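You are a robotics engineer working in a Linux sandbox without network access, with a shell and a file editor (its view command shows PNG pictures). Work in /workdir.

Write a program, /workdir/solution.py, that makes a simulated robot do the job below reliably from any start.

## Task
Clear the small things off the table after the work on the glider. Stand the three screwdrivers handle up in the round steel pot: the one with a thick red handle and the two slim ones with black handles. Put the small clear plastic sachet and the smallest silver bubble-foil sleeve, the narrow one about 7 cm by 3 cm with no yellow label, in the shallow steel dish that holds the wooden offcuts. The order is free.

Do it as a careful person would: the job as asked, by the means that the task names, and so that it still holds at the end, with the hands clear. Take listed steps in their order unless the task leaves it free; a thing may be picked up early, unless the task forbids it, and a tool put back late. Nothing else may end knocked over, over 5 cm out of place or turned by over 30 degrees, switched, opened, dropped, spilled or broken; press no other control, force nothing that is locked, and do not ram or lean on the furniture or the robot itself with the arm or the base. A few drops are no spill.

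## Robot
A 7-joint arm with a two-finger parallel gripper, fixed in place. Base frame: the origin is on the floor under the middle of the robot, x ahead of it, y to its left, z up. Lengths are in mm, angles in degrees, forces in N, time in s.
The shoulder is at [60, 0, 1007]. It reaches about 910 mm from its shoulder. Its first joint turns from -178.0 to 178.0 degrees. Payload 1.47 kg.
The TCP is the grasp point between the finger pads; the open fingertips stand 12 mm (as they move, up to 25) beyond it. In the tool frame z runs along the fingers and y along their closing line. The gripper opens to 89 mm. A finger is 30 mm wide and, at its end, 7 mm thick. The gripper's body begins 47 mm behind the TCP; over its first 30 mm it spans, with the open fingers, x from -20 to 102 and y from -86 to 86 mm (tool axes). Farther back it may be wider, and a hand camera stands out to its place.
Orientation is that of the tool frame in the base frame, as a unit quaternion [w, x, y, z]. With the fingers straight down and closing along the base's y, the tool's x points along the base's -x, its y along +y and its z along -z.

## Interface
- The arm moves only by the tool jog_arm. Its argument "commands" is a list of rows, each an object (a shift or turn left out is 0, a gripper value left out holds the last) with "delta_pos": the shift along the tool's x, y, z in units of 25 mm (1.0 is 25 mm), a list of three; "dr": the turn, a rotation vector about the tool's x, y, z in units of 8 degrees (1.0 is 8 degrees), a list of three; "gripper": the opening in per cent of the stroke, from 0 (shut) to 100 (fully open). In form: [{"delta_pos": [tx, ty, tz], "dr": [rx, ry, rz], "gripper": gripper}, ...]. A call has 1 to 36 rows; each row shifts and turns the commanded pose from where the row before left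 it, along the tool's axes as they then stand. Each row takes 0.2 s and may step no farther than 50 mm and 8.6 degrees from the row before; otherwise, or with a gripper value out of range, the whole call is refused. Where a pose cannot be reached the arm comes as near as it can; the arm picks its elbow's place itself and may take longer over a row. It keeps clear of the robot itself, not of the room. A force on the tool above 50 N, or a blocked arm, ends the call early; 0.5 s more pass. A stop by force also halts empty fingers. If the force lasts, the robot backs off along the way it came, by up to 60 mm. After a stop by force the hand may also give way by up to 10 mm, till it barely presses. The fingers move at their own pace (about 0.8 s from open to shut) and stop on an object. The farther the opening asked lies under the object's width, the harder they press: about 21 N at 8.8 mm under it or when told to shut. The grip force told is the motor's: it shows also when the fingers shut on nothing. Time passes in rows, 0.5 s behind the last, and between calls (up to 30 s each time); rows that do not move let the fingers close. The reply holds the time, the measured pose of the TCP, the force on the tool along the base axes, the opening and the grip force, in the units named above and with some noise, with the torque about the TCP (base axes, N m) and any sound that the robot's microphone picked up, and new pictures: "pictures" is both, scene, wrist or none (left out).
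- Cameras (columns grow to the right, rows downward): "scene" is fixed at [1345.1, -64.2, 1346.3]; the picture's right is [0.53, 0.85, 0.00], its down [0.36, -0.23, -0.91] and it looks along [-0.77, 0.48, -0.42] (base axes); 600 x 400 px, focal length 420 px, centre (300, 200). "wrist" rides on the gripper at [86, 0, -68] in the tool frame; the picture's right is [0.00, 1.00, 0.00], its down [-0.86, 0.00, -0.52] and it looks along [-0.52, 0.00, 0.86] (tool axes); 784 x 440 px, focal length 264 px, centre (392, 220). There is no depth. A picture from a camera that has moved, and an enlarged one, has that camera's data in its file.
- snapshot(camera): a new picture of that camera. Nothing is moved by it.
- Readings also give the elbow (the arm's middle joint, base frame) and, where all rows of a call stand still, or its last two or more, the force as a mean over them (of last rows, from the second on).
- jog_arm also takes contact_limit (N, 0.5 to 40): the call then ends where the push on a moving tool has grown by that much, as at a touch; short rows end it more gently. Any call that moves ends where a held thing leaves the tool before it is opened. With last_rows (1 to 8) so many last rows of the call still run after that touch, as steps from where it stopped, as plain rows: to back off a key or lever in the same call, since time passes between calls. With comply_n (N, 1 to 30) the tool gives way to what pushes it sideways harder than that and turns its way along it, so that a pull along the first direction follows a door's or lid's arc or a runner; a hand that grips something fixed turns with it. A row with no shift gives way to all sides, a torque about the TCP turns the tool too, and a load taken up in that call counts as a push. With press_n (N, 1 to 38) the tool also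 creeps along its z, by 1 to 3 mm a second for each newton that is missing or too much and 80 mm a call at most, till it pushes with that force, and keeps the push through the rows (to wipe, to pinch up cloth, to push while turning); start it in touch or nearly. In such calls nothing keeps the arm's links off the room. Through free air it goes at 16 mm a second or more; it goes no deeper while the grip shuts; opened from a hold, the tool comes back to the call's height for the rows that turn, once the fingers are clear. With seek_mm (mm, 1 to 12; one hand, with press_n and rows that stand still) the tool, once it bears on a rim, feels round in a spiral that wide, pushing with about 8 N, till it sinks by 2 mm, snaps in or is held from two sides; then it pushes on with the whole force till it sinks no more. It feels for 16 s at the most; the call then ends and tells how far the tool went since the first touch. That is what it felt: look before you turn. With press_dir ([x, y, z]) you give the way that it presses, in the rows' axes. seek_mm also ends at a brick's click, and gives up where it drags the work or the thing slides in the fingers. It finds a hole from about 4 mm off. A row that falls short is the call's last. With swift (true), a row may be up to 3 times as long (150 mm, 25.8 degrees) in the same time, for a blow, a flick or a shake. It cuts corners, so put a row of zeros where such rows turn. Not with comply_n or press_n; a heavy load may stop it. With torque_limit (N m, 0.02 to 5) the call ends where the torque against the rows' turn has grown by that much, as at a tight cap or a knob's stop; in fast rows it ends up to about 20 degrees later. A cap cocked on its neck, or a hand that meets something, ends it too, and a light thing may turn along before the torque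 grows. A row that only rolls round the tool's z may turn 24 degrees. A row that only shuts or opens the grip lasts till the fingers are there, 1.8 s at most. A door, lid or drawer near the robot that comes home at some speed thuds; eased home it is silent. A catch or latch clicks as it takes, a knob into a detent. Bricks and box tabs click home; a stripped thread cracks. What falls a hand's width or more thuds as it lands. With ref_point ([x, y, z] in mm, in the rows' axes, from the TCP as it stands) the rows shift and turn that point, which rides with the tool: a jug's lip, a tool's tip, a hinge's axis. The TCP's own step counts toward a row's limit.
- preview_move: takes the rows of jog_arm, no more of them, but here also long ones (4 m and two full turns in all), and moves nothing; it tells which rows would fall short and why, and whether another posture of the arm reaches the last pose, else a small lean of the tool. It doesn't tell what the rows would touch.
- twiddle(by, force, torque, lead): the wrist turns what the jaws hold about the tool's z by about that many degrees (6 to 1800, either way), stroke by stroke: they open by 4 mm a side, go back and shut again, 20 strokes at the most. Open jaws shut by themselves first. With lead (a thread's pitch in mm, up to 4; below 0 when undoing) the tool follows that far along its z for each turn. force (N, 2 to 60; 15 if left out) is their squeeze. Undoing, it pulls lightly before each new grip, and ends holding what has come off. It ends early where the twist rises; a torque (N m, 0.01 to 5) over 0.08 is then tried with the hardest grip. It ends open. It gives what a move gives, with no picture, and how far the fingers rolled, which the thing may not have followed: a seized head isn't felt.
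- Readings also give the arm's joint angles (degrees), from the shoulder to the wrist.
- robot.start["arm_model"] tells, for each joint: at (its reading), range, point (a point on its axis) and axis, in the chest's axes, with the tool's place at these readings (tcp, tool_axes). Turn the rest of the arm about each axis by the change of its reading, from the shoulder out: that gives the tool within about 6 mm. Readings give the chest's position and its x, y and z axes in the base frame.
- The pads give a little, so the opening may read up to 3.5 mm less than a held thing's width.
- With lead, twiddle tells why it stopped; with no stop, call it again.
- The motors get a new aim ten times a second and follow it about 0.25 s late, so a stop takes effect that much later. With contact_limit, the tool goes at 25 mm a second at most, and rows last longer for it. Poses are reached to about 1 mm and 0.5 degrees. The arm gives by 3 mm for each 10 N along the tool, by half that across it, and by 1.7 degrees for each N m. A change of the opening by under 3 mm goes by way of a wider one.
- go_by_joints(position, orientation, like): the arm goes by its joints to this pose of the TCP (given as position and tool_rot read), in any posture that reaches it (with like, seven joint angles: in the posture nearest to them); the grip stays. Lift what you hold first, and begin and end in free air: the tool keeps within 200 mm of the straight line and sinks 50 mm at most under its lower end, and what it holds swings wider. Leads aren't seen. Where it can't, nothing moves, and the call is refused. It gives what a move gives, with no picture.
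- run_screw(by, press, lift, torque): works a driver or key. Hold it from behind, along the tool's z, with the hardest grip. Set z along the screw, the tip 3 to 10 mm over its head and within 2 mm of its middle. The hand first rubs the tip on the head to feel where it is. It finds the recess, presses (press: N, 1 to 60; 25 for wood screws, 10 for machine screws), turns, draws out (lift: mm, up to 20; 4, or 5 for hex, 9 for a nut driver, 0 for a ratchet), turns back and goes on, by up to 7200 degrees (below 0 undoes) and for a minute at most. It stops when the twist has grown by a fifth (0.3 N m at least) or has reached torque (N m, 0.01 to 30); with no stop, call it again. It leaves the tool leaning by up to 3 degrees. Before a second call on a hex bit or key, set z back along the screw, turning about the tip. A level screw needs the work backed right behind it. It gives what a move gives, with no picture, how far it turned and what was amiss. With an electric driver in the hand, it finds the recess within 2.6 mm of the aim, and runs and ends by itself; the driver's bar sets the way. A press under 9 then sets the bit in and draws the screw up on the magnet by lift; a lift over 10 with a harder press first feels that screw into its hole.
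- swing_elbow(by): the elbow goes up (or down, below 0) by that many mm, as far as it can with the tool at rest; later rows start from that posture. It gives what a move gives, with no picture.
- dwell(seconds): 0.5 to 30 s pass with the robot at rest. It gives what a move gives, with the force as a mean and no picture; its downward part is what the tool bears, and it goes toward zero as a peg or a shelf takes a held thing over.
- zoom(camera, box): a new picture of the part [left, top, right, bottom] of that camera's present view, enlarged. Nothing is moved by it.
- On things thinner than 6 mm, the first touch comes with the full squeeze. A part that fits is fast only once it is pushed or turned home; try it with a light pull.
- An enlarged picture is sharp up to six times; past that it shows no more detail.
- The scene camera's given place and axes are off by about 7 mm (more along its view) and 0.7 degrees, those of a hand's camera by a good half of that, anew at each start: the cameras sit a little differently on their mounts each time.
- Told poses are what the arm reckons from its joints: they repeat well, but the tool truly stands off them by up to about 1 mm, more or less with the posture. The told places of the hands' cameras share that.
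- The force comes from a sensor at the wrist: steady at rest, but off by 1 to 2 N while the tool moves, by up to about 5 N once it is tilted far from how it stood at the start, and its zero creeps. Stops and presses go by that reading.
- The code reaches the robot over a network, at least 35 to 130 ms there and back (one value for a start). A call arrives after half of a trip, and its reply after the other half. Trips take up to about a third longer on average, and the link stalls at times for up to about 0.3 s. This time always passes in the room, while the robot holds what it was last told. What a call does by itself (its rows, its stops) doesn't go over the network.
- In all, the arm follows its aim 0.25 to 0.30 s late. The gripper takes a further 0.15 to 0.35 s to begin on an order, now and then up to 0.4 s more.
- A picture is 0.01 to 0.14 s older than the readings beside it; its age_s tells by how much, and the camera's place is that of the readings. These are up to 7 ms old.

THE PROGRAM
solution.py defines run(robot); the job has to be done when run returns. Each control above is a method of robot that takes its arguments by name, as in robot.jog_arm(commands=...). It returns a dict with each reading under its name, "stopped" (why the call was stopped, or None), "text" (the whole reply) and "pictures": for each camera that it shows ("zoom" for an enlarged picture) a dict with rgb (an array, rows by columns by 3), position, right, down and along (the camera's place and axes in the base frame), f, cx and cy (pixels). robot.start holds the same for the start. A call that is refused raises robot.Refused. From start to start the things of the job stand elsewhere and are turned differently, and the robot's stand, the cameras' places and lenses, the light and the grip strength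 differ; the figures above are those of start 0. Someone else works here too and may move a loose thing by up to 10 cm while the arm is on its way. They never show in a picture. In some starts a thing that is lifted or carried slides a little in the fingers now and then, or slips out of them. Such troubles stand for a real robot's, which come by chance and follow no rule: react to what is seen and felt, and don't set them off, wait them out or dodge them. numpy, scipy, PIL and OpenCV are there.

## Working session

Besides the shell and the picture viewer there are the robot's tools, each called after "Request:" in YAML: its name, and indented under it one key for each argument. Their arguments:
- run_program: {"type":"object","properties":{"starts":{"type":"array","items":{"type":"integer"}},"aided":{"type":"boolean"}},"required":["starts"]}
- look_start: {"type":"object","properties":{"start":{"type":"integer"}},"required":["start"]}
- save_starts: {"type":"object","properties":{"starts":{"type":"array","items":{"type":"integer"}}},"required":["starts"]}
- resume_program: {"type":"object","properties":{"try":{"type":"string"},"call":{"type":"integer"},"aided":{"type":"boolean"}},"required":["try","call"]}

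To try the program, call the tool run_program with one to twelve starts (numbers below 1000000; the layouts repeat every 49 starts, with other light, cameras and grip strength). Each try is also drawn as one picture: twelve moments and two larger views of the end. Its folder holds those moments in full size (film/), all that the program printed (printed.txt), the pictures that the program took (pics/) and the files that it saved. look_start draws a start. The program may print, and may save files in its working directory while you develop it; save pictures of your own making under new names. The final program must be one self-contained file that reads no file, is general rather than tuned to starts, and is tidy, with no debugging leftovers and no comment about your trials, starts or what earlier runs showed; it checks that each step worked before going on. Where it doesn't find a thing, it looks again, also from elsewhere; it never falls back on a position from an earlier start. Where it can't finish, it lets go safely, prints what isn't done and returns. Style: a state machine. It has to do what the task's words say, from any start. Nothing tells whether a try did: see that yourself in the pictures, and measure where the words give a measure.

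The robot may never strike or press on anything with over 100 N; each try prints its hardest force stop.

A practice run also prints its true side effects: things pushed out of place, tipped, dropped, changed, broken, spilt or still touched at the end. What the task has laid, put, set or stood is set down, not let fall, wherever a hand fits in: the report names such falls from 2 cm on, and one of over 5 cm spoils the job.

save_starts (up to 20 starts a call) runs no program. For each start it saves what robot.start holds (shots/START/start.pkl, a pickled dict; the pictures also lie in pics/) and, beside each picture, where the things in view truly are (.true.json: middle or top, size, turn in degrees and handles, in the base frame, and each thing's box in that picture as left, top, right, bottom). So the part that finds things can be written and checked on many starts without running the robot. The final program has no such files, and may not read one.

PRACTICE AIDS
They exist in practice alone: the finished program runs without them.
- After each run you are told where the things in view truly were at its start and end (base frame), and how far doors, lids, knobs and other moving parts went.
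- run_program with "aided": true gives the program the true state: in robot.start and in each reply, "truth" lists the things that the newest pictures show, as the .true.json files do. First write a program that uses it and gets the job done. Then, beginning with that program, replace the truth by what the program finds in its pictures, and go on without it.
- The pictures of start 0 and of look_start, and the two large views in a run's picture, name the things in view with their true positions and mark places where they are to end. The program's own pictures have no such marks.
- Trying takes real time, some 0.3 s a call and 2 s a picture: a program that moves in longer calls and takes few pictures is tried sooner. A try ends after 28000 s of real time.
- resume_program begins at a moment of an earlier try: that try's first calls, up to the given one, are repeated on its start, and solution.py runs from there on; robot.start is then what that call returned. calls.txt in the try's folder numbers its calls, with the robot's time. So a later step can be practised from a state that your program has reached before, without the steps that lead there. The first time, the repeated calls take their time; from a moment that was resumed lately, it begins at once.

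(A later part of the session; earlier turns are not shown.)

Request:
run_program:
  starts: [197,199,202,203,205,208,211,214,217,220,224,229]

```text
start 197: the program ran to its end; ended at 326 s after 211 calls; force stops 0; side effects: none; picture: runs/034_start197/film.png
truly, at the start (base frame, mm): hex driver middle [554.0, 441.0, 804.0], turned -151.0 degrees; brush pot middle [617.0, 135.0, 840.0], turned -115.0 degrees; foam model stand middle [726.0, 638.0, 943.0], turned -45.0 degrees; precision screwdriver middle [701.0, -24.0, 804.0], turned -171.0 degrees; flat screwdriver middle [457.0, 6.0, 809.0], turned -101.0 degrees; padded propeller sleeve middle [244.0, 546.0, 804.0], turned 111.0 degrees; parts dish middle [360.0, 347.0, 809.0], turned -45.0 degrees
truly, at the end (base frame, mm): hex driver middle [630.0, 129.0, 859.0], turned -21.0 degrees; brush pot middle [617.0, 135.0, 840.0], turned -115.0 degrees; foam model stand middle [726.0, 638.0, 943.0], turned -45.0 degrees; precision screwdriver middle [618.0, 128.0, 857.0], turned -90.0 degrees; flat screwdriver middle [622.0, 130.0, 874.0], turned -58.0 degrees; padded propeller sleeve middle [387.0, 356.0, 808.0], turned 120.0 degrees; parts dish middle [361.0, 348.0, 809.0], turned -45.0 degrees; small spares sachet middle [324.0, 359.0, 806.0], turned -110.0 degrees; balsa offcut middle [373.0, 316.0, 810.0], turned -65.0 degrees; balsa offcut middle [358.0, 348.0, 810.0], turned -95.0 degrees; balsa offcut middle [344.0, 380.0, 810.0], turned -125.0 degrees; port aileron middle [524.0, 679.0, 1086.0], turned to 0.0 degrees (shut -18.0, open 18.0); carbon glider wing middle [650.0, 579.0, 1095.0], turned -45.0 degrees
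truly, parts that move: starboard aileron turns from -18 (shut) to 18 (open) degrees: 5.5 at the start, 5.5 to 5.5 on the way, 5.5 at the end; port aileron turns from -18 (shut) to 18 (open) degrees: 0 at the start, 0 to 0 on the way, 0 at the end; checker test button slides from 0 (shut) to 2 (open) mm: -0 at the start, -0 to -0 on the way, -0 at the end; charger mode dial turns from -35 (shut) to 35 (open) degrees: -35 at the start, -35 to -35 on the way, -35 at the end; charger current dial turns from -35 (shut) to 35 (open) degrees: -35 at the start, -35 to -35 on the way, -35 at the end; servo tester knob turns from -70 (shut) to 70 (open) degrees: 0 at the start, 0 to 0 on the way, 0 at the end
grasp: the foil sleeve no longer shows in its place
Done: the all-black screwdriver is in the steel pot.
Done: the steel-capped black screwdriver is in the steel pot.
Done: the red screwdriver is in the steel pot.
Done: the foil sleeve is in the steel dish.
Done: the clear sachet is in the steel dish.

start 199: the program ran to its end; ended at 319 s after 206 calls; force stops 0; side effects: none; picture: runs/034_start199/film.png
truly, at the start (base frame, mm): hex driver middle [625.0, 441.0, 804.0], turned -151.0 degrees; brush pot middle [561.0, 220.0, 840.0], turned 177.0 degrees; foam model stand middle [797.0, 638.0, 943.0], turned -45.0 degrees; precision screwdriver middle [812.0, 38.0, 804.0], turned -77.0 degrees; flat screwdriver middle [648.0, -30.0, 809.0], turned 127.0 degrees; padded propeller sleeve middle [360.0, 528.0, 804.0], turned 69.0 degrees; parts dish middle [431.0, 347.0, 809.0], turned -45.0 degrees; small spares sachet middle [296.0, 369.0, 802.0], turned 99.0 degrees
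truly, at the end (base frame, mm): hex driver middle [568.0, 212.0, 856.0], turned -16.0 degrees; brush pot middle [561.0, 220.0, 840.0], turned 177.0 degrees; foam model stand middle [797.0, 638.0, 943.0], turned -45.0 degrees; precision screwdriver middle [556.0, 210.0, 858.0], turned -63.0 degrees; flat screwdriver middle [564.0, 214.0, 875.0], turned -55.0 degrees; padded propeller sleeve middle [458.0, 360.0, 808.0], turned 118.0 degrees; parts dish middle [433.0, 353.0, 809.0], turned -45.0 degrees; small spares sachet middle [390.0, 362.0, 806.0], turned 77.0 degrees; balsa offcut middle [442.0, 317.0, 810.0], turned -49.0 degrees; balsa offcut middle [431.0, 351.0, 810.0], turned -92.0 degrees; balsa offcut middle [415.0, 385.0, 810.0], turned -125.0 degrees
truly, parts that move: starboard aileron turns from -18 (shut) to 18 (open) degrees: 5.5 at the start, 5.5 to 5.5 on the way, 5.5 at the end; checker test button slides from 0 (shut) to 2 (open) mm: -0 at the start, -0 to -0 on the way, -0 at the end; charger mode dial turns from -35 (shut) to 35 (open) degrees: -35 at the start, -35 to -35 on the way, -35 at the end; port aileron turns from -18 (shut) to 18 (open) degrees: 0 at the start, 0 to 0 on the way, 0 at the end; servo tester knob turns from -70 (shut) to 70 (open) degrees: 0 at the start, 0 to 0 on the way, 0 at the end
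Done: the all-black screwdriver is in the steel pot.
Done: the steel-capped black screwdriver is in the steel pot.
Done: the red screwdriver is in the steel pot.
Done: the foil sleeve is in the steel dish.
Done: the clear sachet is in the steel dish.

start 202: the program ran to its end; ended at 283 s after 183 calls; force stops 0; side effects: none; picture: runs/034_start202/film.png
truly, at the start (base frame, mm): hex driver middle [654.0, -30.0, 804.0], turned 164.0 degrees; brush pot middle [526.0, -188.0, 840.0], turned -36.0 degrees; foam model stand middle [915.0, -13.0, 943.0], turned -90.0 degrees; precision screwdriver middle [385.0, -522.0, 804.0], turned 114.0 degrees; flat screwdriver middle [271.0, -103.0, 809.0], turned 48.0 degrees; padded propeller sleeve middle [542.0, 209.0, 804.0], turned -45.0 degrees; parts dish middle [450.0, 40.0, 809.0], turned -90.0 degrees; small spares sachet middle [388.0, 264.0, 802.0], turned -98.0 degrees; balsa offcut middle [460.0, 75.0, 810.0], turned -170.0 degrees; balsa offcut middle [448.0, 42.0, 810.0], turned -140.0 degrees; balsa offcut middle [436.0, 9.0, 810.0], turned -110.0 degrees
truly, at the end (base frame, mm): hex driver middle [522.0, -195.0, 854.0], turned -74.0 degrees; brush pot middle [526.0, -188.0, 840.0], turned -36.0 degrees; foam model stand middle [915.0, -13.0, 943.0], turned -90.0 degrees; precision screwdriver middle [534.0, -194.0, 858.0], turned -76.0 degrees; flat screwdriver middle [528.0, -193.0, 876.0], turned -81.0 degrees; padded propeller sleeve middle [475.0, 26.0, 808.0], turned 74.0 degrees; parts dish middle [453.0, 41.0, 809.0], turned -90.0 degrees; small spares sachet middle [435.0, 73.0, 806.0], turned -154.0 degrees; balsa offcut middle [451.0, 43.0, 810.0],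 turned -140.0 degrees; balsa offcut middle [439.0, 10.0, 810.0], turned -110.0 degrees; balsa offcut middle [462.0, 76.0, 810.0], turned -170.0 degrees; port aileron middle [801.0, 159.0, 1086.0], turned to 0.0 degrees (shut -18.0, open 18.0); carbon glider wing middle [819.0, 0.0, 1095.0], turned -90.0 degrees; starboard aileron middle [798.0, -159.0, 1086.0], turned to 5.5 degrees (shut -18.0, open 18.0); padded wing sleeve middle [716.0, 26.0, 806.0], turned -90.0 degrees; padded tail sleeve middle [735.0, 162.0, 805.0], turned -90.0 degrees
truly, parts that move: port aileron turns from -18 (shut) to 18 (open) degrees: 0 at the start, 0 to 0 on the way, 0 at the end; servo tester knob turns from -70 (shut) to 70 (open) degrees: 0 at the start, 0 to 0 on the way, 0 at the end; starboard aileron turns from -18 (shut) to 18 (open) degrees: 5.5 at the start, 5.5 to 5.5 on the way, 5.5 at the end; checker test button slides from 0 (shut) to 2 (open) mm: -0 at the start, -0 to -0 on the way, -0 at the end; charger mode dial turns from -35 (shut) to 35 (open) degrees: -35 at the start, -35 to -35 on the way, -35 at the end; battery safe lid turns from 0 (shut) to 108 (open) degrees: -0 at the start, -0 to -0 on the way, -0 at the end
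Done: the all-black screwdriver is in the steel pot.
Done: the steel-capped black screwdriver is in the steel pot.
Done: the red screwdriver is in the steel pot.
Done: the foil sleeve is in the steel dish.
Done: the clear sachet is in the steel dish.

start 203: the program ran to its end; ended at 332 s after 208 calls; force stops 0; side effects: none; picture: runs/034_start203/film.png
truly, at the start (base frame, mm): hex driver middle [654.0, -80.0, 804.0], turned 164.0 degrees; brush pot middle [511.0, -345.0, 840.0], turned 106.0 degrees; foam model stand middle [915.0, -63.0, 943.0], turned -90.0 degrees; precision screwdriver middle [527.0, -521.0, 804.0], turned 44.0 degrees; flat screwdriver middle [422.0, -118.0, 809.0], turned -164.0 degrees; padded propeller sleeve middle [520.0, 122.0, 804.0], turned -56.0 degrees; parts dish middle [450.0, -10.0, 809.0], turned -90.0 degrees; small spares sachet middle [368.0, 143.0, 802.0], turned 142.0 degrees
truly, at the end (base frame, mm): hex driver middle [504.0, -350.0, 854.0], turned -90.0 degrees; brush pot middle [511.0, -345.0, 840.0], turned 106.0 degrees; foam model stand middle [915.0, -63.0, 943.0], turned -90.0 degrees; precision screwdriver middle [516.0, -353.0, 858.0], turned -97.0 degrees; flat screwdriver middle [509.0, -350.0, 875.0], turned -103.0 degrees; padded propeller sleeve middle [473.0, -24.0, 808.0], turned 73.0 degrees; parts dish middle [451.0, -6.0, 809.0], turned -91.0 degrees; small spares sachet middle [429.0, 26.0, 806.0], turned 24.0 degrees; balsa offcut middle [450.0, -5.0, 810.0], turned -132.0 degrees; balsa offcut middle [437.0, -36.0, 810.0], turned -111.0 degrees; balsa offcut middle [461.0, 29.0, 810.0], turned -171.0 degrees; port aileron middle [801.0, 109.0, 1086.0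], turned to 0.0 degrees (shut -18.0, open 18.0); carbon glider wing middle [819.0, -50.0, 1095.0], turned -90.0 degrees; starboard servo lead middle [837.0, -88.0, 1093.0]; starboard aileron middle [798.0, -209.0, 1086.0], turned to 5.5 degrees (shut -18.0, open 18.0); padded wing sleeve middle [716.0, -24.0, 806.0], turned -90.0 degrees
truly, parts that move: starboard aileron turns from -18 (shut) to 18 (open) degrees: 5.5 at the start, 5.5 to 5.5 on the way, 5.5 at the end; port aileron turns from -18 (shut) to 18 (open) degrees: 0 at the start, 0 to 0 on the way, 0 at the end; servo tester knob turns from -70 (shut) to 70 (open) degrees: 0 at the start, 0 to 0 on the way, 0 at the end; checker test button slides from 0 (shut) to 2 (open) mm: -0 at the start, -0 to -0 on the way, -0 at the end
Done: the all-black screwdriver is in the steel pot.
Done: the steel-capped black screwdriver is in the steel pot.
Done: the red screwdriver is in the steel pot.
Done: the foil sleeve is in the steel dish.
Done: the clear sachet is in the steel dish.

start 205: the program ran to its end; ended at 331 s after 206 calls; force stops 0; side effects: none; picture: runs/034_start205/film.png
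truly, at the start (base frame, mm): hex driver middle [519.0, 476.0, 804.0], turned -151.0 degrees; brush pot middle [643.0, 207.0, 840.0], turned -52.0 degrees; foam model stand middle [691.0, 674.0, 943.0], turned -45.0 degrees; precision screwdriver middle [673.0, 126.0, 804.0], turned -136.0 degrees; flat screwdriver middle [481.0, 57.0, 809.0], turned 34.0 degrees; padded propeller sleeve middle [242.0, 591.0, 804.0], turned -107.0 degrees; parts dish middle [325.0, 382.0, 809.0], turned -45.0 degrees; small spares sachet middle [135.0, 446.0, 802.0], turned -9.0 degrees; balsa offcut middle [307.0, 414.0, 810.0], turned -125.0 degrees; balsa offcut middle [322.0, 382.0, 810.0], turned -95.0 degrees; balsa offcut middle [337.0, 350.0, 810.0], turned -65.0 degrees
truly, at the end (base frame, mm): hex driver middle [652.0, 200.0, 856.0], turned -14.0 degrees; brush pot middle [643.0, 207.0, 840.0], turned -52.0 degrees; foam model stand middle [691.0, 674.0, 943.0], turned -45.0 degrees; precision screwdriver middle [639.0, 197.0, 858.0], turned -66.0 degrees; flat screwdriver middle [651.0, 206.0, 877.0], turned -38.0 degrees; padded propeller sleeve middle [353.0, 389.0, 808.0], turned 119.0 degrees; parts dish middle [327.0, 383.0, 809.0], turned -44.0 degrees; small spares sachet middle [284.0, 391.0, 806.0], turned 78.0 degrees; balsa offcut middle [340.0, 352.0, 810.0], turned -64.0 degrees; balsa offcut middle [324.0, 383.0, 810.0], turned -94.0 degrees; balsa offcut middle [309.0, 415.0, 810.0], turned -124.0 degrees; port aileron middle [489.0, 714.0, 1086.0], turned to 0.0 degrees (shut -18.0, open 18.0); carbon glider wing middle [614.0, 615.0, 1095.0], turned -45.0 degrees
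truly, parts that move: port aileron turns from -18 (shut) to 18 (open) degrees: 0 at the start, 0 to 0 on the way, 0 at the end; starboard aileron turns from -18 (shut) to 18 (open) degrees: 5.5 at the start, 5.5 to 5.5 on the way, 5.5 at the end; checker test button slides from 0 (shut) to 2 (open) mm: -0 at the start, -0 to -0 on the way, -0 at the end; charger mode dial turns from -35 (shut) to 35 (open) degrees: -35 at the start, -35 to -35 on the way, -35 at the end; servo tester knob turns from -70 (shut) to 70 (open) degrees: 0 at the start, 0 to 0 on the way, 0 at the end
Done: the all-black screwdriver is in the steel pot.
Done: the steel-capped black screwdriver is in the steel pot.
Done: the red screwdriver is in the steel pot.
Done: the foil sleeve is in the steel dish.
Done: the clear sachet is in the steel dish.

start 208: the program ran to its end; ended at 399 s after 257 calls; force stops 0; side effects: none; picture: runs/034_start208/film.png
truly, at the start (base frame, mm): hex driver middle [519.0, 476.0, 804.0], turned -151.0 degrees; brush pot middle [614.0, 201.0, 840.0], turned 11.0 degrees; foam model stand middle [691.0, 674.0, 943.0], turned -45.0 degrees; precision screwdriver middle [474.0, -28.0, 804.0], turned 137.0 degrees; flat screwdriver middle [471.0, 126.0, 809.0], turned 58.0 degrees; padded propeller sleeve middle [198.0, 546.0, 804.0], turned 56.0 degrees; parts dish middle [325.0, 382.0, 809.0], turned -45.0 degrees
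truly, at the end (base frame, mm): hex driver middle [614.0, 193.0, 854.0], turned -38.0 degrees; brush pot middle [614.0, 201.0, 840.0], turned 11.0 degrees; foam model stand middle [691.0, 674.0, 943.0], turned -45.0 degrees; precision screwdriver middle [624.0, 202.0, 858.0], turned -40.0 degrees; flat screwdriver middle [615.0, 195.0, 875.0], turned -50.0 degrees; padded propeller sleeve middle [355.0, 388.0, 808.0], turned 120.0 degrees; parts dish middle [327.0, 383.0, 809.0], turned -44.0 degrees; small spares sachet middle [283.0, 391.0, 806.0], turned 78.0 degrees; balsa offcut middle [339.0, 351.0, 810.0], turned -64.0 degrees; balsa offcut middle [324.0, 383.0, 810.0], turned -94.0 degrees; balsa offcut middle [309.0, 415.0, 810.0], turned -124.0 degrees; port aileron middle [489.0, 714.0, 1086.0], turned to 0.0 degrees (shut -18.0, open 18.0); carbon glider wing middle [614.0, 615.0, 1095.0], turned -45.0 degrees
truly, parts that move: port aileron turns from -18 (shut) to 18 (open) degrees: 0 at the start, 0 to 0 on the way, 0 at the end; starboard aileron turns from -18 (shut) to 18 (open) degrees: 5.5 at the start, 5.5 to 5.5 on the way, 5.5 at the end; checker test button slides from 0 (shut) to 2 (open) mm: -0 at the start, -0 to -0 on the way, -0 at the end; servo tester knob turns from -70 (shut) to 70 (open) degrees: 0 at the start, 0 to 0 on the way, 0 at the end
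grasp: the all-black screwdriver no longer shows in its place
grasp: the red screwdriver slipped out
Done: the all-black screwdriver is in the steel pot.
Done: the steel-capped black screwdriver is in the steel pot.
Done: the red screwdriver is in the steel pot.
Done: the foil sleeve is in the steel dish.
Done: the clear sachet is in the steel dish.

start 211: the program ran to its end; ended at 334 s after 208 calls; force stops 0; side effects: none; picture: runs/034_start211/film.png
truly, at the start (base frame, mm): hex driver middle [554.0, 441.0, 804.0], turned -151.0 degrees; brush pot middle [668.0, 97.0, 840.0], turned 6.0 degrees; foam model stand middle [726.0, 638.0, 943.0], turned -45.0 degrees; precision screwdriver middle [501.0, 6.0, 804.0], turned -15.0 degrees; flat screwdriver middle [359.0, 78.0, 809.0], turned 13.0 degrees; padded propeller sleeve middle [278.0, 470.0, 804.0], turned 49.0 degrees; parts dish middle [360.0, 347.0, 809.0], turned -45.0 degrees; small spares sachet middle [126.0, 271.0, 802.0], turned -136.0 degrees; balsa offcut middle [373.0, 315.0, 810.0], turned -65.0 degrees; balsa offcut middle [358.0, 347.0, 810.0], turned -95.0 degrees
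truly, at the end (base frame, mm): hex driver middle [671.0, 89.0, 854.0], turned -26.0 degrees; brush pot middle [668.0, 97.0, 840.0], turned 6.0 degrees; foam model stand middle [726.0, 638.0, 943.0], turned -45.0 degrees; precision screwdriver middle [655.0, 92.0, 859.0], turned -98.0 degrees; flat screwdriver middle [667.0, 86.0, 872.0], turned -86.0 degrees; padded propeller sleeve middle [391.0, 351.0, 808.0], turned 116.0 degrees; parts dish middle [361.0, 349.0, 809.0], turned -45.0 degrees; small spares sachet middle [325.0, 359.0, 806.0], turned -111.0 degrees; balsa offcut middle [373.0, 317.0, 810.0], turned -65.0 degrees; balsa offcut middle [358.0, 349.0, 810.0], turned -95.0 degrees; balsa offcut middle [343.0, 381.0, 810.0], turned -125.0 degrees; port aileron middle [524.0, 679.0, 1086.0], turned to 0.0 degrees (shut -18.0, open 18.0); carbon glider wing middle [650.0, 579.0, 1095.0], turned -45.0 degrees
truly, parts that move: port aileron turns from -18 (shut) to 18 (open) degrees: 0 at the start, 0 to 0 on the way, 0 at the end; starboard aileron turns from -18 (shut) to 18 (open) degrees: 5.5 at the start, 5.5 to 5.5 on the way, 5.5 at the end; checker test button slides from 0 (shut) to 2 (open) mm: -0 at the start, -0 to -0 on the way, -0 at the end; servo tester knob turns from -70 (shut) to 70 (open) degrees: 0 at the start, 0 to 0 on the way, 0 at the end
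Done: the all-black screwdriver is in the steel pot.
Done: the steel-capped black screwdriver is in the steel pot.
Done: the red screwdriver is in the steel pot.
Done: the foil sleeve is in the steel dish.
Done: the clear sachet is in the steel dish.

start 214: the program ran to its end; ended at 354 s after 210 calls; force stops 0; side effects: none; picture: runs/034_start214/film.png
truly, at the start (base frame, mm): hex driver middle [654.0, -80.0, 804.0], turned 164.0 degrees; brush pot middle [528.0, -274.0, 840.0], turned -8.0 degrees; foam model stand middle [915.0, -63.0, 943.0], turned -90.0 degrees; precision screwdriver middle [604.0, -479.0, 804.0], turned 24.0 degrees; flat screwdriver middle [300.0, -159.0, 809.0], turned 103.0 degrees; padded propeller sleeve middle [452.0, 134.0, 804.0], turned -59.0 degrees; parts dish middle [450.0, -10.0, 809.0], turned -90.0 degrees; small spares sachet middle [233.0, 83.0, 802.0], turned 174.0 degrees; balsa offcut middle [436.0, -41.0, 810.0], turned -110.0 degrees; balsa offcut middle [448.0, -8.0, 810.0], turned -140.0 degrees; balsa offcut middle [460.0, 25.0, 810.0], turned -170.0 degrees
truly, at the end (base frame, mm): hex driver middle [528.0, -284.0, 854.0], turned -37.0 degrees; brush pot middle [528.0, -274.0, 840.0], turned -8.0 degrees; foam model stand middle [915.0, -63.0, 943.0], turned -90.0 degrees; precision screwdriver middle [536.0, -276.0, 861.0], turned -88.0 degrees; flat screwdriver middle [522.0, -285.0, 872.0], turned -103.0 degrees; padded propeller sleeve middle [475.0, -21.0, 808.0], turned 74.0 degrees; parts dish middle [452.0, -10.0, 809.0], turned -89.0 degrees; small spares sachet middle [431.0, 28.0, 806.0], turned -170.0 degrees; balsa offcut middle [439.0, -42.0, 810.0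], turned -109.0 degrees; balsa offcut middle [447.0, -8.0, 810.0], turned -135.0 degrees; balsa offcut middle [462.0, 25.0, 810.0], turned -169.0 degrees; port aileron middle [801.0, 109.0, 1086.0], turned to 0.0 degrees (shut -18.0, open 18.0)
truly, parts that move: starboard aileron turns from -18 (shut) to 18 (open) degrees: 5.5 at the start, 5.5 to 5.5 on the way, 5.5 at the end; port aileron turns from -18 (shut) to 18 (open) degrees: 0 at the start, 0 to 0 on the way, 0 at the end; servo tester knob turns from -70 (shut) to 70 (open) degrees: 0 at the start, 0 to 0 on the way, 0 at the end; checker test button slides from 0 (shut) to 2 (open) mm: -0 at the start, -0 to -0 on the way, -0 at the end; battery checker bay contact slides from 0 (shut) to 2 (open) mm: -0 at the start, -0 to -0 on the way, -0 at the end
Done: the all-black screwdriver is in the steel pot.
Done: the steel-capped black screwdriver is in the steel pot.
Done: the red screwdriver is in the steel pot.
Done: the foil sleeve is in the steel dish.
Done: the clear sachet is in the steel dish.

start 217: the program ran to its end; ended at 327 s after 213 calls; force stops 0; side effects: none; picture: runs/034_start217/film.png
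truly, at the start (base frame, mm): hex driver middle [554.0, 512.0, 804.0], turned -151.0 degrees; brush pot middle [527.0, 273.0, 840.0], turned -3.0 degrees; foam model stand middle [726.0, 709.0, 943.0], turned -45.0 degrees; precision screwdriver middle [550.0, 147.0, 804.0], turned -149.0 degrees; flat screwdriver middle [503.0, -38.0, 809.0], turned 148.0 degrees; padded propeller sleeve middle [355.0, 564.0, 804.0], turned -16.0 degrees; parts dish middle [360.0, 417.0, 809.0], turned -45.0 degrees; small spares sachet middle [169.0, 563.0, 802.0], turned -36.0 degrees; balsa offcut middle [343.0, 449.0, 810.0], turned -125.0 degrees; balsa offcut middle [358.0, 417.0, 810.0], turned -95.0 degrees; balsa offcut middle [372.0, 386.0, 810.0], turned -65.0 degrees
truly, at the end (base frame, mm): hex driver middle [531.0, 281.0, 854.0], turned 112.0 degrees; brush pot middle [527.0, 273.0, 840.0], turned -3.0 degrees; foam model stand middle [726.0, 709.0, 943.0], turned -45.0 degrees; precision screwdriver middle [519.0, 278.0, 858.0], turned 108.0 degrees; flat screwdriver middle [526.0, 279.0, 875.0], turned 108.0 degrees; padded propeller sleeve middle [387.0, 424.0, 808.0], turned 120.0 degrees; parts dish middle [361.0, 417.0, 809.0], turned -44.0 degrees; small spares sachet middle [321.0, 427.0, 806.0], turned 65.0 degrees; balsa offcut middle [374.0, 386.0, 810.0], turned -64.0 degrees; balsa offcut middle [358.0, 417.0, 810.0], turned -93.0 degrees; balsa offcut middle [343.0, 449.0, 810.0], turned -124.0 degrees
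truly, parts that move: starboard aileron turns from -18 (shut) to 18 (open) degrees: 5.5 at the start, 5.5 to 5.5 on the way, 5.5 at the end; checker test button slides from 0 (shut) to 2 (open) mm: -0 at the start, -0 to -0 on the way, -0 at the end
lay: stopped in row 11: the held thing left the tool; the commanded pose is now the measured one
Done: the all-black screwdriver is in the steel pot.
Done: the steel-capped black screwdriver is in the steel pot.
Done: the red screwdriver is in the steel pot.
Done: the foil sleeve is in the steel dish.
Done: the clear sachet is in the steel dish.

start 220: the program ran to its end; ended at 375 s after 248 calls; force stops 0; side effects: none; picture: runs/034_start220/film.png
truly, at the start (base frame, mm): hex driver middle [589.0, 406.0, 804.0], turned -151.0 degrees; brush pot middle [580.0, 144.0, 840.0], turned 103.0 degrees; foam model stand middle [762.0, 603.0, 943.0], turned -45.0 degrees; precision screwdriver middle [721.0, -33.0, 804.0], turned -60.0 degrees; flat screwdriver middle [590.0, -18.0, 809.0], turned -77.0 degrees; padded propeller sleeve middle [301.0, 490.0, 804.0], turned 98.0 degrees; parts dish middle [396.0, 311.0, 809.0], turned -45.0 degrees; small spares sachet middle [209.0, 358.0, 802.0], turned 76.0 degrees; balsa offcut middle [378.0, 343.0, 810.0], turned -125.0 degrees; balsa offcut middle [393.0, 311.0, 810.0], turned -95.0 degrees; balsa offcut middle [408.0, 279.0, 810.0], turned -65.0 degrees; port aileron middle [560.0, 643.0, 1086.0], turned to 0.0 degrees (shut -18.0, open 18.0)
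truly, at the end (base frame, mm): hex driver middle [580.0, 135.0, 854.0], turned -36.0 degrees; brush pot middle [580.0, 144.0, 840.0], turned 103.0 degrees; foam model stand middle [762.0, 603.0, 943.0], turned -45.0 degrees; precision screwdriver middle [591.0, 144.0, 858.0], turned -46.0 degrees; flat screwdriver middle [584.0, 140.0, 875.0], turned -53.0 degrees; padded propeller sleeve middle [424.0, 318.0, 808.0], turned 120.0 degrees; parts dish middle [398.0, 312.0, 809.0], turned -44.0 degrees; small spares sachet middle [357.0, 322.0, 806.0], turned 65.0 degrees; balsa offcut middle [395.0, 312.0, 810.0], turned -94.0 degrees; balsa offcut middle [410.0, 280.0, 810.0], turned -64.0 degrees; balsa offcut middle [380.0, 344.0, 810.0], turned -124.0 degrees; port aileron middle [560.0, 643.0, 1086.0], turned to 0.0 degrees (shut -18.0, open 18.0); carbon glider wing middle [685.0, 544.0, 1095.0], turned -45.0 degrees
truly, parts that move: port aileron turns from -18 (shut) to 18 (open) degrees: 0 at the start, 0 to 0 on the way, 0 at the end; starboard aileron turns from -18 (shut) to 18 (open) degrees: 5.5 at the start, 5.5 to 5.5 on the way, 5.5 at the end; checker test button slides from 0 (shut) to 2 (open) mm: -0 at the start, -0 to -0 on the way, -0 at the end; charger mode dial turns from -35 (shut) to 35 (open) degrees: -35 at the start, -35 to -35 on the way, -35 at the end; charger current dial turns from -35 (shut) to 35 (open) degrees: -35 at the start, -35 to -35 on the way, -35 at the end
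grasp: the all-black screwdriver no longer shows in its place
Done: the all-black screwdriver is in the steel pot.
Done: the steel-capped black screwdriver is in the steel pot.
Done: the red screwdriver is in the steel pot.
Done: the foil sleeve is in the steel dish.
Done: the clear sachet is in the steel dish.

start 224: the program ran to its end; ended at 459 s after 275 calls; force stops 0; side effects: none; picture: runs/034_start224/film.png
truly, at the start (base frame, mm): hex driver middle [554.0, 441.0, 804.0], turned -151.0 degrees; brush pot middle [718.0, 95.0, 840.0], turned 22.0 degrees; foam model stand middle [726.0, 638.0, 943.0], turned -45.0 degrees; precision screwdriver middle [535.0, 17.0, 804.0], turned -174.0 degrees; flat screwdriver middle [614.0, 188.0, 809.0], turned 24.0 degrees; padded propeller sleeve middle [271.0, 488.0, 804.0], turned 47.0 degrees; parts dish middle [360.0, 347.0, 809.0], turned -45.0 degrees; small spares sachet middle [205.0, 406.0, 802.0], turned 39.0 degrees; balsa offcut middle [373.0, 315.0, 810.0], turned -65.0 degrees; balsa offcut middle [358.0, 347.0, 810.0], turned -95.0 degrees; balsa offcut middle [343.0, 378.0, 810.0], turned -125.0 degrees; starboard pushrod middle [649.0, 564.0, 1093.0], slid to -0.7 (shut -3.0, open 3.0); port pushrod middle [638.0, 577.0, 1093.0], slid to -0.0 (shut -3.0, open 3.0); starboard aileron middle [747.0, 452.0, 1086.0], turned to 5.5 degrees (shut -18.0, open 18.0); port servo lead middle [675.0, 570.0, 1096.0]; carbon glider wing middle [650.0, 579.0, 1095.0], turned -45.0 degrees
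truly, at the end (base frame, mm): hex driver middle [713.0, 84.0, 855.0], turned -53.0 degrees; brush pot middle [718.0, 95.0, 840.0], turned 22.0 degrees; foam model stand middle [726.0, 638.0, 943.0], turned -45.0 degrees; precision screwdriver middle [728.0, 94.0, 858.0], turned -46.0 degrees; flat screwdriver middle [721.0, 88.0, 875.0], turned -47.0 degrees; padded propeller sleeve middle [398.0, 350.0, 808.0], turned 121.0 degrees; parts dish middle [366.0, 350.0, 809.0], turned -43.0 degrees; small spares sachet middle [320.0, 353.0, 806.0], turned 82.0 degrees; balsa offcut middle [376.0, 315.0, 810.0], turned -46.0 degrees; balsa offcut middle [363.0, 350.0, 810.0], turned -93.0 degrees; balsa offcut middle [347.0, 382.0, 810.0], turned -123.0 degrees; port aileron middle [524.0, 679.0, 1086.0], turned to 0.0 degrees (shut -18.0, open 18.0); port servo lead middle [675.0, 570.0, 1096.0]; carbon glider wing middle [650.0, 579.0, 1095.0], turned -45.0 degrees
truly, parts that move: starboard pushrod slides from -3 (shut) to 3 (open) mm: -0.7 at the start, -0.7 to -0.7 on the way, -0.7 at the end; port pushrod slides from -3 (shut) to 3 (open) mm: -0 at the start, -0 to -0 on the way, -0 at the end; starboard aileron turns from -18 (shut) to 18 (open) degrees: 5.5 at the start, 5.5 to 5.5 on the way, 5.5 at the end; port aileron turns from -18 (shut) to 18 (open) degrees: 0 at the start, 0 to 0 on the way, 0 at the end; checker test button slides from 0 (shut) to 2 (open) mm: -0 at the start, -0 to -0 on the way, -0 at the end
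stand: the steel pot no longer shows in its place
stand: the steel pot no longer shows in its place
Done: the all-black screwdriver is in the steel pot.
Done: the steel-capped black screwdriver is in the steel pot.
Done: the red screwdriver is in the steel pot.
Done: the foil sleeve is in the steel dish.
Done: the clear sachet is in the steel dish.

start 229: the program ran to its end; ended at 337 s after 213 calls; force stops 0; side effects: none; picture: runs/034_start229/film.png
truly, at the start (base frame, mm): hex driver middle [589.0, 476.0, 804.0], turned -151.0 degrees; brush pot middle [689.0, 175.0, 840.0], turned 88.0 degrees; foam model stand middle [761.0, 674.0, 943.0], turned -45.0 degrees; precision screwdriver middle [470.0, 4.0, 804.0], turned -62.0 degrees; flat screwdriver middle [366.0, 127.0, 809.0], turned 135.0 degrees; padded propeller sleeve middle [437.0, 504.0, 804.0], turned 124.0 degrees; parts dish middle [396.0, 382.0, 809.0], turned -45.0 degrees; small spares sachet middle [224.0, 394.0, 802.0], turned 86.0 degrees; balsa offcut middle [393.0, 382.0, 810.0], turned -95.0 degrees; balsa offcut middle [378.0, 414.0, 810.0], turned -125.0 degrees; balsa offcut middle [408.0, 350.0, 810.0], turned -65.0 degrees
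truly, at the end (base frame, mm): hex driver middle [689.0, 167.0, 854.0], turned -50.0 degrees; brush pot middle [689.0, 175.0, 840.0], turned 88.0 degrees; foam model stand middle [761.0, 674.0, 943.0], turned -45.0 degrees; precision screwdriver middle [699.0, 174.0, 858.0], turned -50.0 degrees; flat screwdriver middle [693.0, 171.0, 875.0], turned -53.0 degrees; padded propeller sleeve middle [426.0, 388.0, 808.0], turned 117.0 degrees; parts dish middle [397.0, 383.0, 809.0], turned -45.0 degrees; small spares sachet middle [353.0, 393.0, 806.0], turned 76.0 degrees; balsa offcut middle [409.0, 352.0, 810.0], turned -65.0 degrees; balsa offcut middle [394.0, 383.0, 810.0], turned -95.0 degrees; balsa offcut middle [379.0, 415.0, 810.0], turned -125.0 degrees
truly, parts that move: starboard aileron turns from -18 (shut) to 18 (open) degrees: 5.5 at the start, 5.5 to 5.5 on the way, 5.5 at the end; checker test button slides from 0 (shut) to 2 (open) mm: -0 at the start, -0 to -0 on the way, -0 at the end; port aileron turns from -18 (shut) to 18 (open) degrees: 0 at the start, 0 to 0 on the way, 0 at the end
grasp: the red screwdriver no longer shows in its place
Done: the all-black screwdriver is in the steel pot.
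Done: the steel-capped black screwdriver is in the steel pot.
Done: the red screwdriver is in the steel pot.
Done: the foil sleeve is in the steel dish.
Done: the clear sachet is in the steel dish.
```

```bash
cd /workdir && md5sum solution.py && wc -l solution.py && ls runs | tail -15
```

```text
7d710c6fdca5a5c49a62232991f19f28  solution.py
1538 solution.py
033_start151
033_start153
033_start176
034_start197
034_start199
034_start202
034_start203
034_start205
034_start208
034_start211
034_start214
034_start217
034_start220
034_start224
034_start229
```

```bash
cd /workdir && sed -n 1,420p solution.py
```

```text
"""Clears the glider table: three screwdrivers into the pot, sachet and sleeve into the dish.

Lengths are in mm and angles in degrees, in the robot's base frame unless stated.
A pose is (x, y, z, yaw, tilt): at tilt 0 the fingers point down and the hand camera
lies towards yaw; a positive tilt swings the fingertips towards yaw.
"""
import itertools
from collections import Counter
from dataclasses import dataclass
from enum import Enum, auto

import cv2
import numpy as np
from scipy import ndimage
from scipy.optimize import least_squares
from scipy.spatial import cKDTree
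from scipy.spatial.transform import Rotation


# ---------------------------------------------------------------- the things

@dataclass(frozen=True)
class Vessel:
    name: str
    length: float
    width: float
    height: float
    floor: float


@dataclass(frozen=True)
class Driver:
    """A screwdriver. Places along it are measured from the butt of the handle."""
    name: str
    colour: str
    length: float
    width: float
    body_from: float
    shaft_from: float
    grip_at: float
    balance_at: float

    @property
    def height(self):
        return self.width

    def width_at(self, along):
        return np.where(along < self.shaft_from, self.width, 3.0)


@dataclass(frozen=True)
class Packet:
    name: str
    length: float
    width: float
    height: float
    glitters: bool


POT = Vessel("steel pot", 60, 60, 80, 4)
DISH = Vessel("steel dish", 128, 88, 18, 4)
HEX_DRIVER = Driver("all-black screwdriver", "black", 115, 8.4, 0, 100, 11, 48)
FINE_DRIVER = Driver("steel-capped black screwdriver", "black", 125, 8, 12, 79, 19, 48)
RED_DRIVER = Driver("red screwdriver", "red", 155, 18, 3, 88, 18, 50)
SLEEVE = Packet("foil sleeve", 73, 25, 9, True)
SACHET = Packet("clear sachet", 32, 26, 4, False)

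# Short screwdrivers go first, so that the fingers stay above those already standing.
ORDER = (HEX_DRIVER, FINE_DRIVER, RED_DRIVER, SLEEVE, SACHET)


def vessel_for(thing):
    return POT if isinstance(thing, Driver) else DISH


@dataclass
class Sighting:
    """Where a thing lies: xy is its middle, or a screwdriver's butt; yaw points to its tip."""
    xy: np.ndarray
    yaw: float
    score: float
    outline: np.ndarray = None
    sure: bool = True
    smooth: bool = False

    def along(self, distance):
        return self.xy + heading(self.yaw) * distance


# ------------------------------------------------------------------ geometry

UP = np.array([0.0, 0.0, 1.0])
SHOULDER = np.array([60.0, 0.0, 1007.0])
STROKE = 89.0
PAD_HALF_WIDTH = 15.0


def wrap(angle):
    return (angle + 180.0) % 360.0 - 180.0


def heading(yaw):
    angle = np.radians(yaw)
    return np.stack([np.cos(angle), np.sin(angle)], axis=-1)


def bearing(vector):
    return np.degrees(np.arctan2(vector[1], vector[0]))


def turned(points, yaw):
    return np.asarray(points) @ np.array([heading(yaw), heading(yaw + 90.0)])


def polar(place):
    """Distance and bearing of a place from the arm's first axis."""
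    offset = place[:2] - SHOULDER[:2]
    return np.linalg.norm(offset), bearing(offset)


def polar_pose(radius, azimuth, z, twist, tilt):
    return np.r_[SHOULDER[:2] + radius * heading(azimuth), z, azimuth + twist, tilt]


def axes_of(poses):
    """Tool axes, as matrix columns, of one pose or of an array of poses."""
    angles = np.asarray(poses)[..., 3:5] * [1.0, -1.0]
    return Rotation.from_euler("ZY", angles, degrees=True).as_matrix() * [1.0, -1.0, -1.0]


def pose_with(tool_point, place, yaw, tilt):
    """The pose that brings a point of the tool frame to a place."""
    pose = np.r_[place, yaw, tilt]
    pose[:3] -= axes_of(pose) @ tool_point
    return pose


def shifted(pose, offset):
    return pose + np.r_[offset, 0.0, 0.0]


def subdivide(route, step, turn):
    """Poses along a route, its first left out, at most step and turn apart."""
    poses = []
    for start, end in zip(route, route[1:]):
        change = end - start
        parts = max(np.linalg.norm(change[:3]) / step, np.linalg.norm(change[3:]) / turn, 1.0)
        poses.extend(np.linspace(start, end, int(np.ceil(parts)) + 1)[1:])
    return np.array(poses)


def fingertip_z(opening):
    """How far the fingertips stand beyond the TCP."""
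    return np.interp(opening, [27, 36, 45, 53, 71, 89], [25.5, 25.0, 24.0, 22.9, 18.6, 12.4])


def lattice(*ranges):
    return np.stack(np.meshgrid(*ranges, indexing="ij"), axis=-1).reshape(-1, len(ranges))


# ------------------------------------------------------------------ pictures

WORK_MIDDLE = np.array([450.0, 0.0])
WORK_HALF_SIZE = np.array([520.0, 820.0])
WORK_RADIUS = 880.0


class View:
    """A picture from the hand camera, with the camera's corrected place."""

    def __init__(self, picture, arm, mount, border=2.0):
        self.rgb = picture["rgb"]
        self.lens = np.array([[picture["f"], 0.0, picture["cx"] - 0.5],
                              [0.0, picture["f"], picture["cy"] - 0.5],
                              [0.0, 0.0, 1.0]])
        self.told_origin = np.array(picture["position"], float)
        self.told_axes = np.column_stack([picture["right"], picture["down"], picture["along"]])
        self.tcp, self.tool_axes, self.opening = arm.position, arm.axes, arm.opening
        self.settle(mount, border)

    def frame(self, mount):
        """Origin and axes for a mount error: shift and rotation vector in camera axes."""
        turn = Rotation.from_rotvec(mount[3:6], degrees=True).as_matrix()
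        return self.told_origin + self.told_axes @ mount[:3], self.told_axes @ turn

    def settle(self, mount, border=2.0):
        """Applies the mount error and masks the pixels that the hand covers."""
        self.origin, self.axes = self.frame(mount)
        self.open_pixels = np.full(self.rgb.shape[:2], 255, np.uint8)
        inner, tip = self.opening / 2 - border / 2, fingertip_z(self.opening) + border
        outer = self.opening / 2 + border
        sections = [[(inner, tip), (outer + 13, tip), (outer + 14, tip - 45), (inner, tip - 45)],
                    [(inner, tip - 38), (outer + 22, tip - 38), (outer + 56, tip - 58),
                     (outer + 56, -50), (0, -50), (inner - 8, tip - 48)]]
        parts = [[(x, side * y, z) for y, z in section for x in (-15 - border, 15 + border)]
                 for section in sections for side in (-1, 1)]
        parts.append(lattice([-30 - border, 20], [-70, 70], [-50, -42 + border]))
        for part in parts:
            pixels = self.project(self.tcp + np.array(part) @ self.tool_axes.T)
            cv2.fillConvexPoly(self.open_pixels, cv2.convexHull(pixels.astype(np.int32)), 0)

    def project(self, points):
        rays = (points - self.origin) @ self.axes @ self.lens.T
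        return rays[..., :2] / np.maximum(rays[..., 2:], 1e-3)

    def relevel(self, xy, from_z, to_z):
        """Follows lines of sight from one level plane to another."""
        share = (self.origin[2] - to_z) / (self.origin[2] - from_z)
        return self.origin[:2] + (xy - self.origin[:2]) * share

    def on_plane(self, image, corner, z, size, mm):
        """An image in this view's pixels, redrawn on a level plane; nought where out of view."""
        plane = np.column_stack([[mm, 0, 0], [0, mm, 0], np.r_[corner, z] - self.origin])
        warp = self.lens @ self.axes.T @ plane
        result = cv2.warpPerspective(image, warp, size,
                                     flags=cv2.INTER_LINEAR | cv2.WARP_INVERSE_MAP)
        depth = warp[2, 0] * np.arange(size[0]) + warp[2, 1] * np.arange(size[1])[:, None]
        result[depth + warp[2, 2] <= 0] = 0
        return result


class Patch:
    """A view redrawn from straight above, with columns along x and rows along y."""

    def __init__(self, view, z, middle, half_size, mm):
        self.view, self.z, self.mm = view, z, mm
        self.corner = middle - half_size
        size = tuple(int(n) for n in np.ones(2) * 2 * half_size / mm)
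        self.rgb = view.on_plane(view.rgb, self.corner, z, size, mm).astype(np.float32)
        self.seen = view.on_plane(view.open_pixels, self.corner, z, size, mm) == 255

    def to_base(self, pixels):
        return self.corner + np.asarray(pixels) * self.mm

    def sample(self, image, places):
        pixels = (places - self.corner) / self.mm
        return ndimage.map_coordinates(np.asarray(image, np.float32),
                                       [pixels[..., 1], pixels[..., 0]], order=1)

    def morph(self, mask, operation, diameter):
        return morph(mask, operation, diameter / self.mm)


def morph(mask, operation, pixels):
    disc = cv2.getStructuringElement(cv2.MORPH_ELLIPSE, (int(pixels) | 1,) * 2)
    return cv2.morphologyEx(mask.astype(np.uint8), operation, disc) > 0


def filled(mask, largest):
    """The mask with its holes of up to the given number of pixels filled."""
    _, labels, stats, _ = cv2.connectedComponentsWithStats((~mask).astype(np.uint8), connectivity=4)
    return mask | (stats[:, cv2.CC_STAT_AREA] <= largest)[labels]


def tones(rgb):
    """Greyness (blue over red), redness (red over green) and lightness, as logarithms."""
    red, green, blue = cv2.split(np.log(rgb.astype(np.float32) + 8.0))
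    return cv2.merge([blue - red, red - green, red])


@dataclass
class Table:
    z: float
    tone: np.ndarray

    def shows_in(self, tone):
        """Which pixels have the colour of the table's covering, lit or shaded."""
        grey, red, light = cv2.split(tone - self.tone)
        return (np.abs(grey + 0.04) < 0.26) & (np.abs(red) < 0.25) & (light > -1.1)


class TonePatch(Patch):
    """A patch whose tones are measured against the bare table nearby."""

    def __init__(self, view, table, height, middle, half_size, mm):
        super().__init__(view, table.z + height, middle, half_size, mm)
        self.table = table
        tone = tones(cv2.GaussianBlur(self.rgb, (0, 0), 0.7))
        bare = (table.shows_in(tone) & self.seen).astype(np.float32)
        weighted = np.dstack([(tone - table.tone) * bare[..., None], bare])
        small = cv2.resize(weighted, None, fx=mm / 5, fy=mm / 5, interpolation=cv2.INTER_AREA)
        small = cv2.GaussianBlur(small, (0, 0), 4)
        ground = cv2.resize(small[..., :3] / (small[..., 3:] + 0.002), bare.shape[::-1])
        self.tone = (tone - table.tone - ground) * self.seen[..., None]
        self.grey, self.red, self.light = cv2.split(self.tone)

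    def blobs(self, mask, least, most):
        """Outlines of the wholly visible regions of a mask with an area in the given range."""
        contours, nesting = cv2.findContours(mask.astype(np.uint8), cv2.RETR_CCOMP,
                                             cv2.CHAIN_APPROX_NONE)
        inner = self.morph(self.seen, cv2.MORPH_ERODE, 3)
        inner[[0, -1], :] = inner[:, [0, -1]] = False
        for index, contour in enumerate(contours):
            columns, rows = contour[:, 0].T
            if (nesting[0, index, 3] < 0 and inner[rows, columns].all()
                    and least < cv2.contourArea(contour) * self.mm ** 2 < most):
                yield self.to_base(contour[:, 0])


# --------------------------------------------------------------- calibration

def fine_detail(view, z, mm):
    patch = Patch(view, z, WORK_MIDDLE, WORK_HALF_SIZE, mm)
    light = np.log(patch.rgb.mean(axis=2) + 10.0)
    detail = cv2.GaussianBlur(light, (0, 0), 1) - cv2.GaussianBlur(light, (0, 0), 5)
    return detail, cv2.erode(patch.seen.astype(np.uint8), np.ones((15, 15)))


def agreement(views, z):
    """How well the views coincide on a level plane."""
    layers = [np.clip(detail, -0.2, 0.2) * seen
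              for detail, seen in (fine_detail(view, z, 5.0) for view in views)]
    return (sum(layers) ** 2).sum() / (sum((layer ** 2).sum() for layer in layers) + 1e-6)


def sharp_peak(scores):
    """The subpixel place of a clear maximum of a correlation, or None."""
    row, column = np.unravel_index(scores.argmax(), scores.shape)
    near = scores[row - 1:row + 2, column - 1:column + 2].astype(float)
    if scores.max() < 0.75 or near.shape != (3, 3):
        return None
    slope = np.array([near[1, 2] - near[1, 0], near[2, 1] - near[0, 1]]) / 2
    mixed = (near[2, 2] + near[0, 0] - near[0, 2] - near[2, 0]) / 4
    curve = np.array([[near[1, 2] + near[1, 0] - 2 * near[1, 1], mixed],
                      [mixed, near[2, 1] + near[0, 1] - 2 * near[1, 1]]])
    if np.linalg.eigvalsh(curve)[1] > -0.02:
        return None
    return np.array([column, row]) - np.linalg.solve(curve, slope)


def shared_marks(views, z, reach, mm=1.5, half=12):
    """Yields marks seen in two views: the views' numbers and the mark's place in each."""
    details = [fine_detail(view, z, mm) for view in views]
    wide = half + reach
    for pair in itertools.combinations(range(len(views)), 2):
        (first, first_seen), (second, second_seen) = (details[index] for index in pair)
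        both = cv2.erode(first_seen & second_seen, np.ones((2 * half + 1,) * 2))
        both = np.pad(both[wide:-wide, wide:-wide], wide)
        corners = cv2.goodFeaturesToTrack(np.clip(first, -0.06, 0.06), 120, 0.01, 14,
                                          mask=both, blockSize=9)
        for x, y in [] if corners is None else corners[:, 0].astype(int):
            peak = sharp_peak(cv2.matchTemplate(
                second[y - wide:y + wide + 1, x - wide:x + wide + 1],
                first[y - half:y + half + 1, x - half:x + half + 1], cv2.TM_CCOEFF_NORMED))
            if peak is not None:
                pixels = np.array([[x, y], peak + [x - reach, y - reach]])
                yield pair, np.c_[WORK_MIDDLE - WORK_HALF_SIZE + pixels * mm, [z, z]]


def calibrate(views):
    """The camera's mount error and the table, from marks that several views share, or None."""
    levels = SHOULDER[2] + np.arange(-400.0, -40.0, 10.0)
    guess = np.r_[np.zeros(6), max(levels, key=lambda z: agreement(views, z))]

    def gaps(values, numbers, rays):
        origins, axes = (np.array(part)[numbers] for part in zip(*(v.frame(values) for v in views)))
        lines = np.einsum("npij,npj->npi", axes, rays)
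        hits = origins + lines * (values[6] - origins[..., 2:]) / lines[..., 2:]
        return hits[:, 0, :2] - hits[:, 1, :2]

    def residuals(values, numbers, rays, weights):
        return np.r_[(gaps(values, numbers, rays) * weights).ravel(), values[:3] / 8, values[3:6]]

    for reach in (14, 4):
        marks = list(shared_marks(views, guess[6], reach))
        if len(marks) < 40:
            return None
        numbers, places = (np.array(part) for part in zip(*marks))
        rays = np.array([[(place - views[n].origin) @ views[n].axes for n, place in zip(*mark)]
                         for mark in marks])
        for scale in (8, 4, 2, 1, 0.5, 0.5, 0.5):
            weights = 1 / (1 + (gaps(guess, numbers, rays) ** 2).sum(1, keepdims=True) / scale ** 2)
            guess = least_squares(residuals, guess, args=(numbers, rays, weights)).x
        for view in views:
            view.settle(guess)
    smooth = [tones(cv2.medianBlur(view.rgb, 21)) for view in views]
    flat = weights[:, 0] > 0.3
    samples = [smooth[n][tuple(views[n].project(place).astype(int)[::-1])]
               for n, place in zip(numbers[flat, 0], places[flat, 0])]
    if len(samples) < 25:
        return None
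    return guess[:6], Table(guess[6], np.median(samples, axis=0))


# ------------------------------------------------------------------- finders

def narrowest_box(outline):
    """Middle, yaw of the long side, length and width of the narrowest box round an outline."""
    yaws = np.arange(0.0, 180.0, 0.5)
    yaw = yaws[np.ptp(outline @ heading(yaws + 90.0).T, axis=0).argmin()]
    local = turned(outline, -yaw)
    return (turned((local.min(0) + local.max(0)) / 2, yaw), yaw, *np.ptp(local, axis=0))


def long_axis(outline):
    """Centroid and yaw of the long axis of the area inside an outline."""
    moments = cv2.moments(outline.astype(np.float32))
    yaw = bearing([moments["mu20"] - moments["mu02"], 2 * moments["mu11"]]) / 2
    return np.array([moments["m10"], moments["m01"]]) / moments["m00"], yaw


def likeness(*errors):
    """One for no error, falling off as errors pass one tolerance each."""
    return float(np.exp(-0.5 * np.sum(np.square(errors))))


def shaft_evidence(patch, driver, end, yaw):
    """How clearly a thin line runs on from one end of a handle."""
    shaft = driver.length - driver.shaft_from
    local = lattice(np.arange(driver.body_from + 2.0, shaft - 2.0), np.arange(-6.0, 6.1, 0.5))
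    places = (end + turned(local, yaw)).reshape(-1, 25, 2)
    grey, light = patch.sample(patch.grey, places), patch.sample(patch.light, places)
    greyer = grey[:, 7:-7] - np.maximum(grey[:, :-14], grey[:, 14:])
    darker = np.minimum(light[:, :-14], light[:, 14:]) - light[:, 7:-7]
    return np.median(greyer + np.clip(darker, 0.0, 0.15) / 2, axis=0).max()


def find_drivers(patch, driver):
    if driver.colour == "red":
        masks = [patch.morph(patch.red > 0.45, cv2.MORPH_CLOSE, 3)]
```

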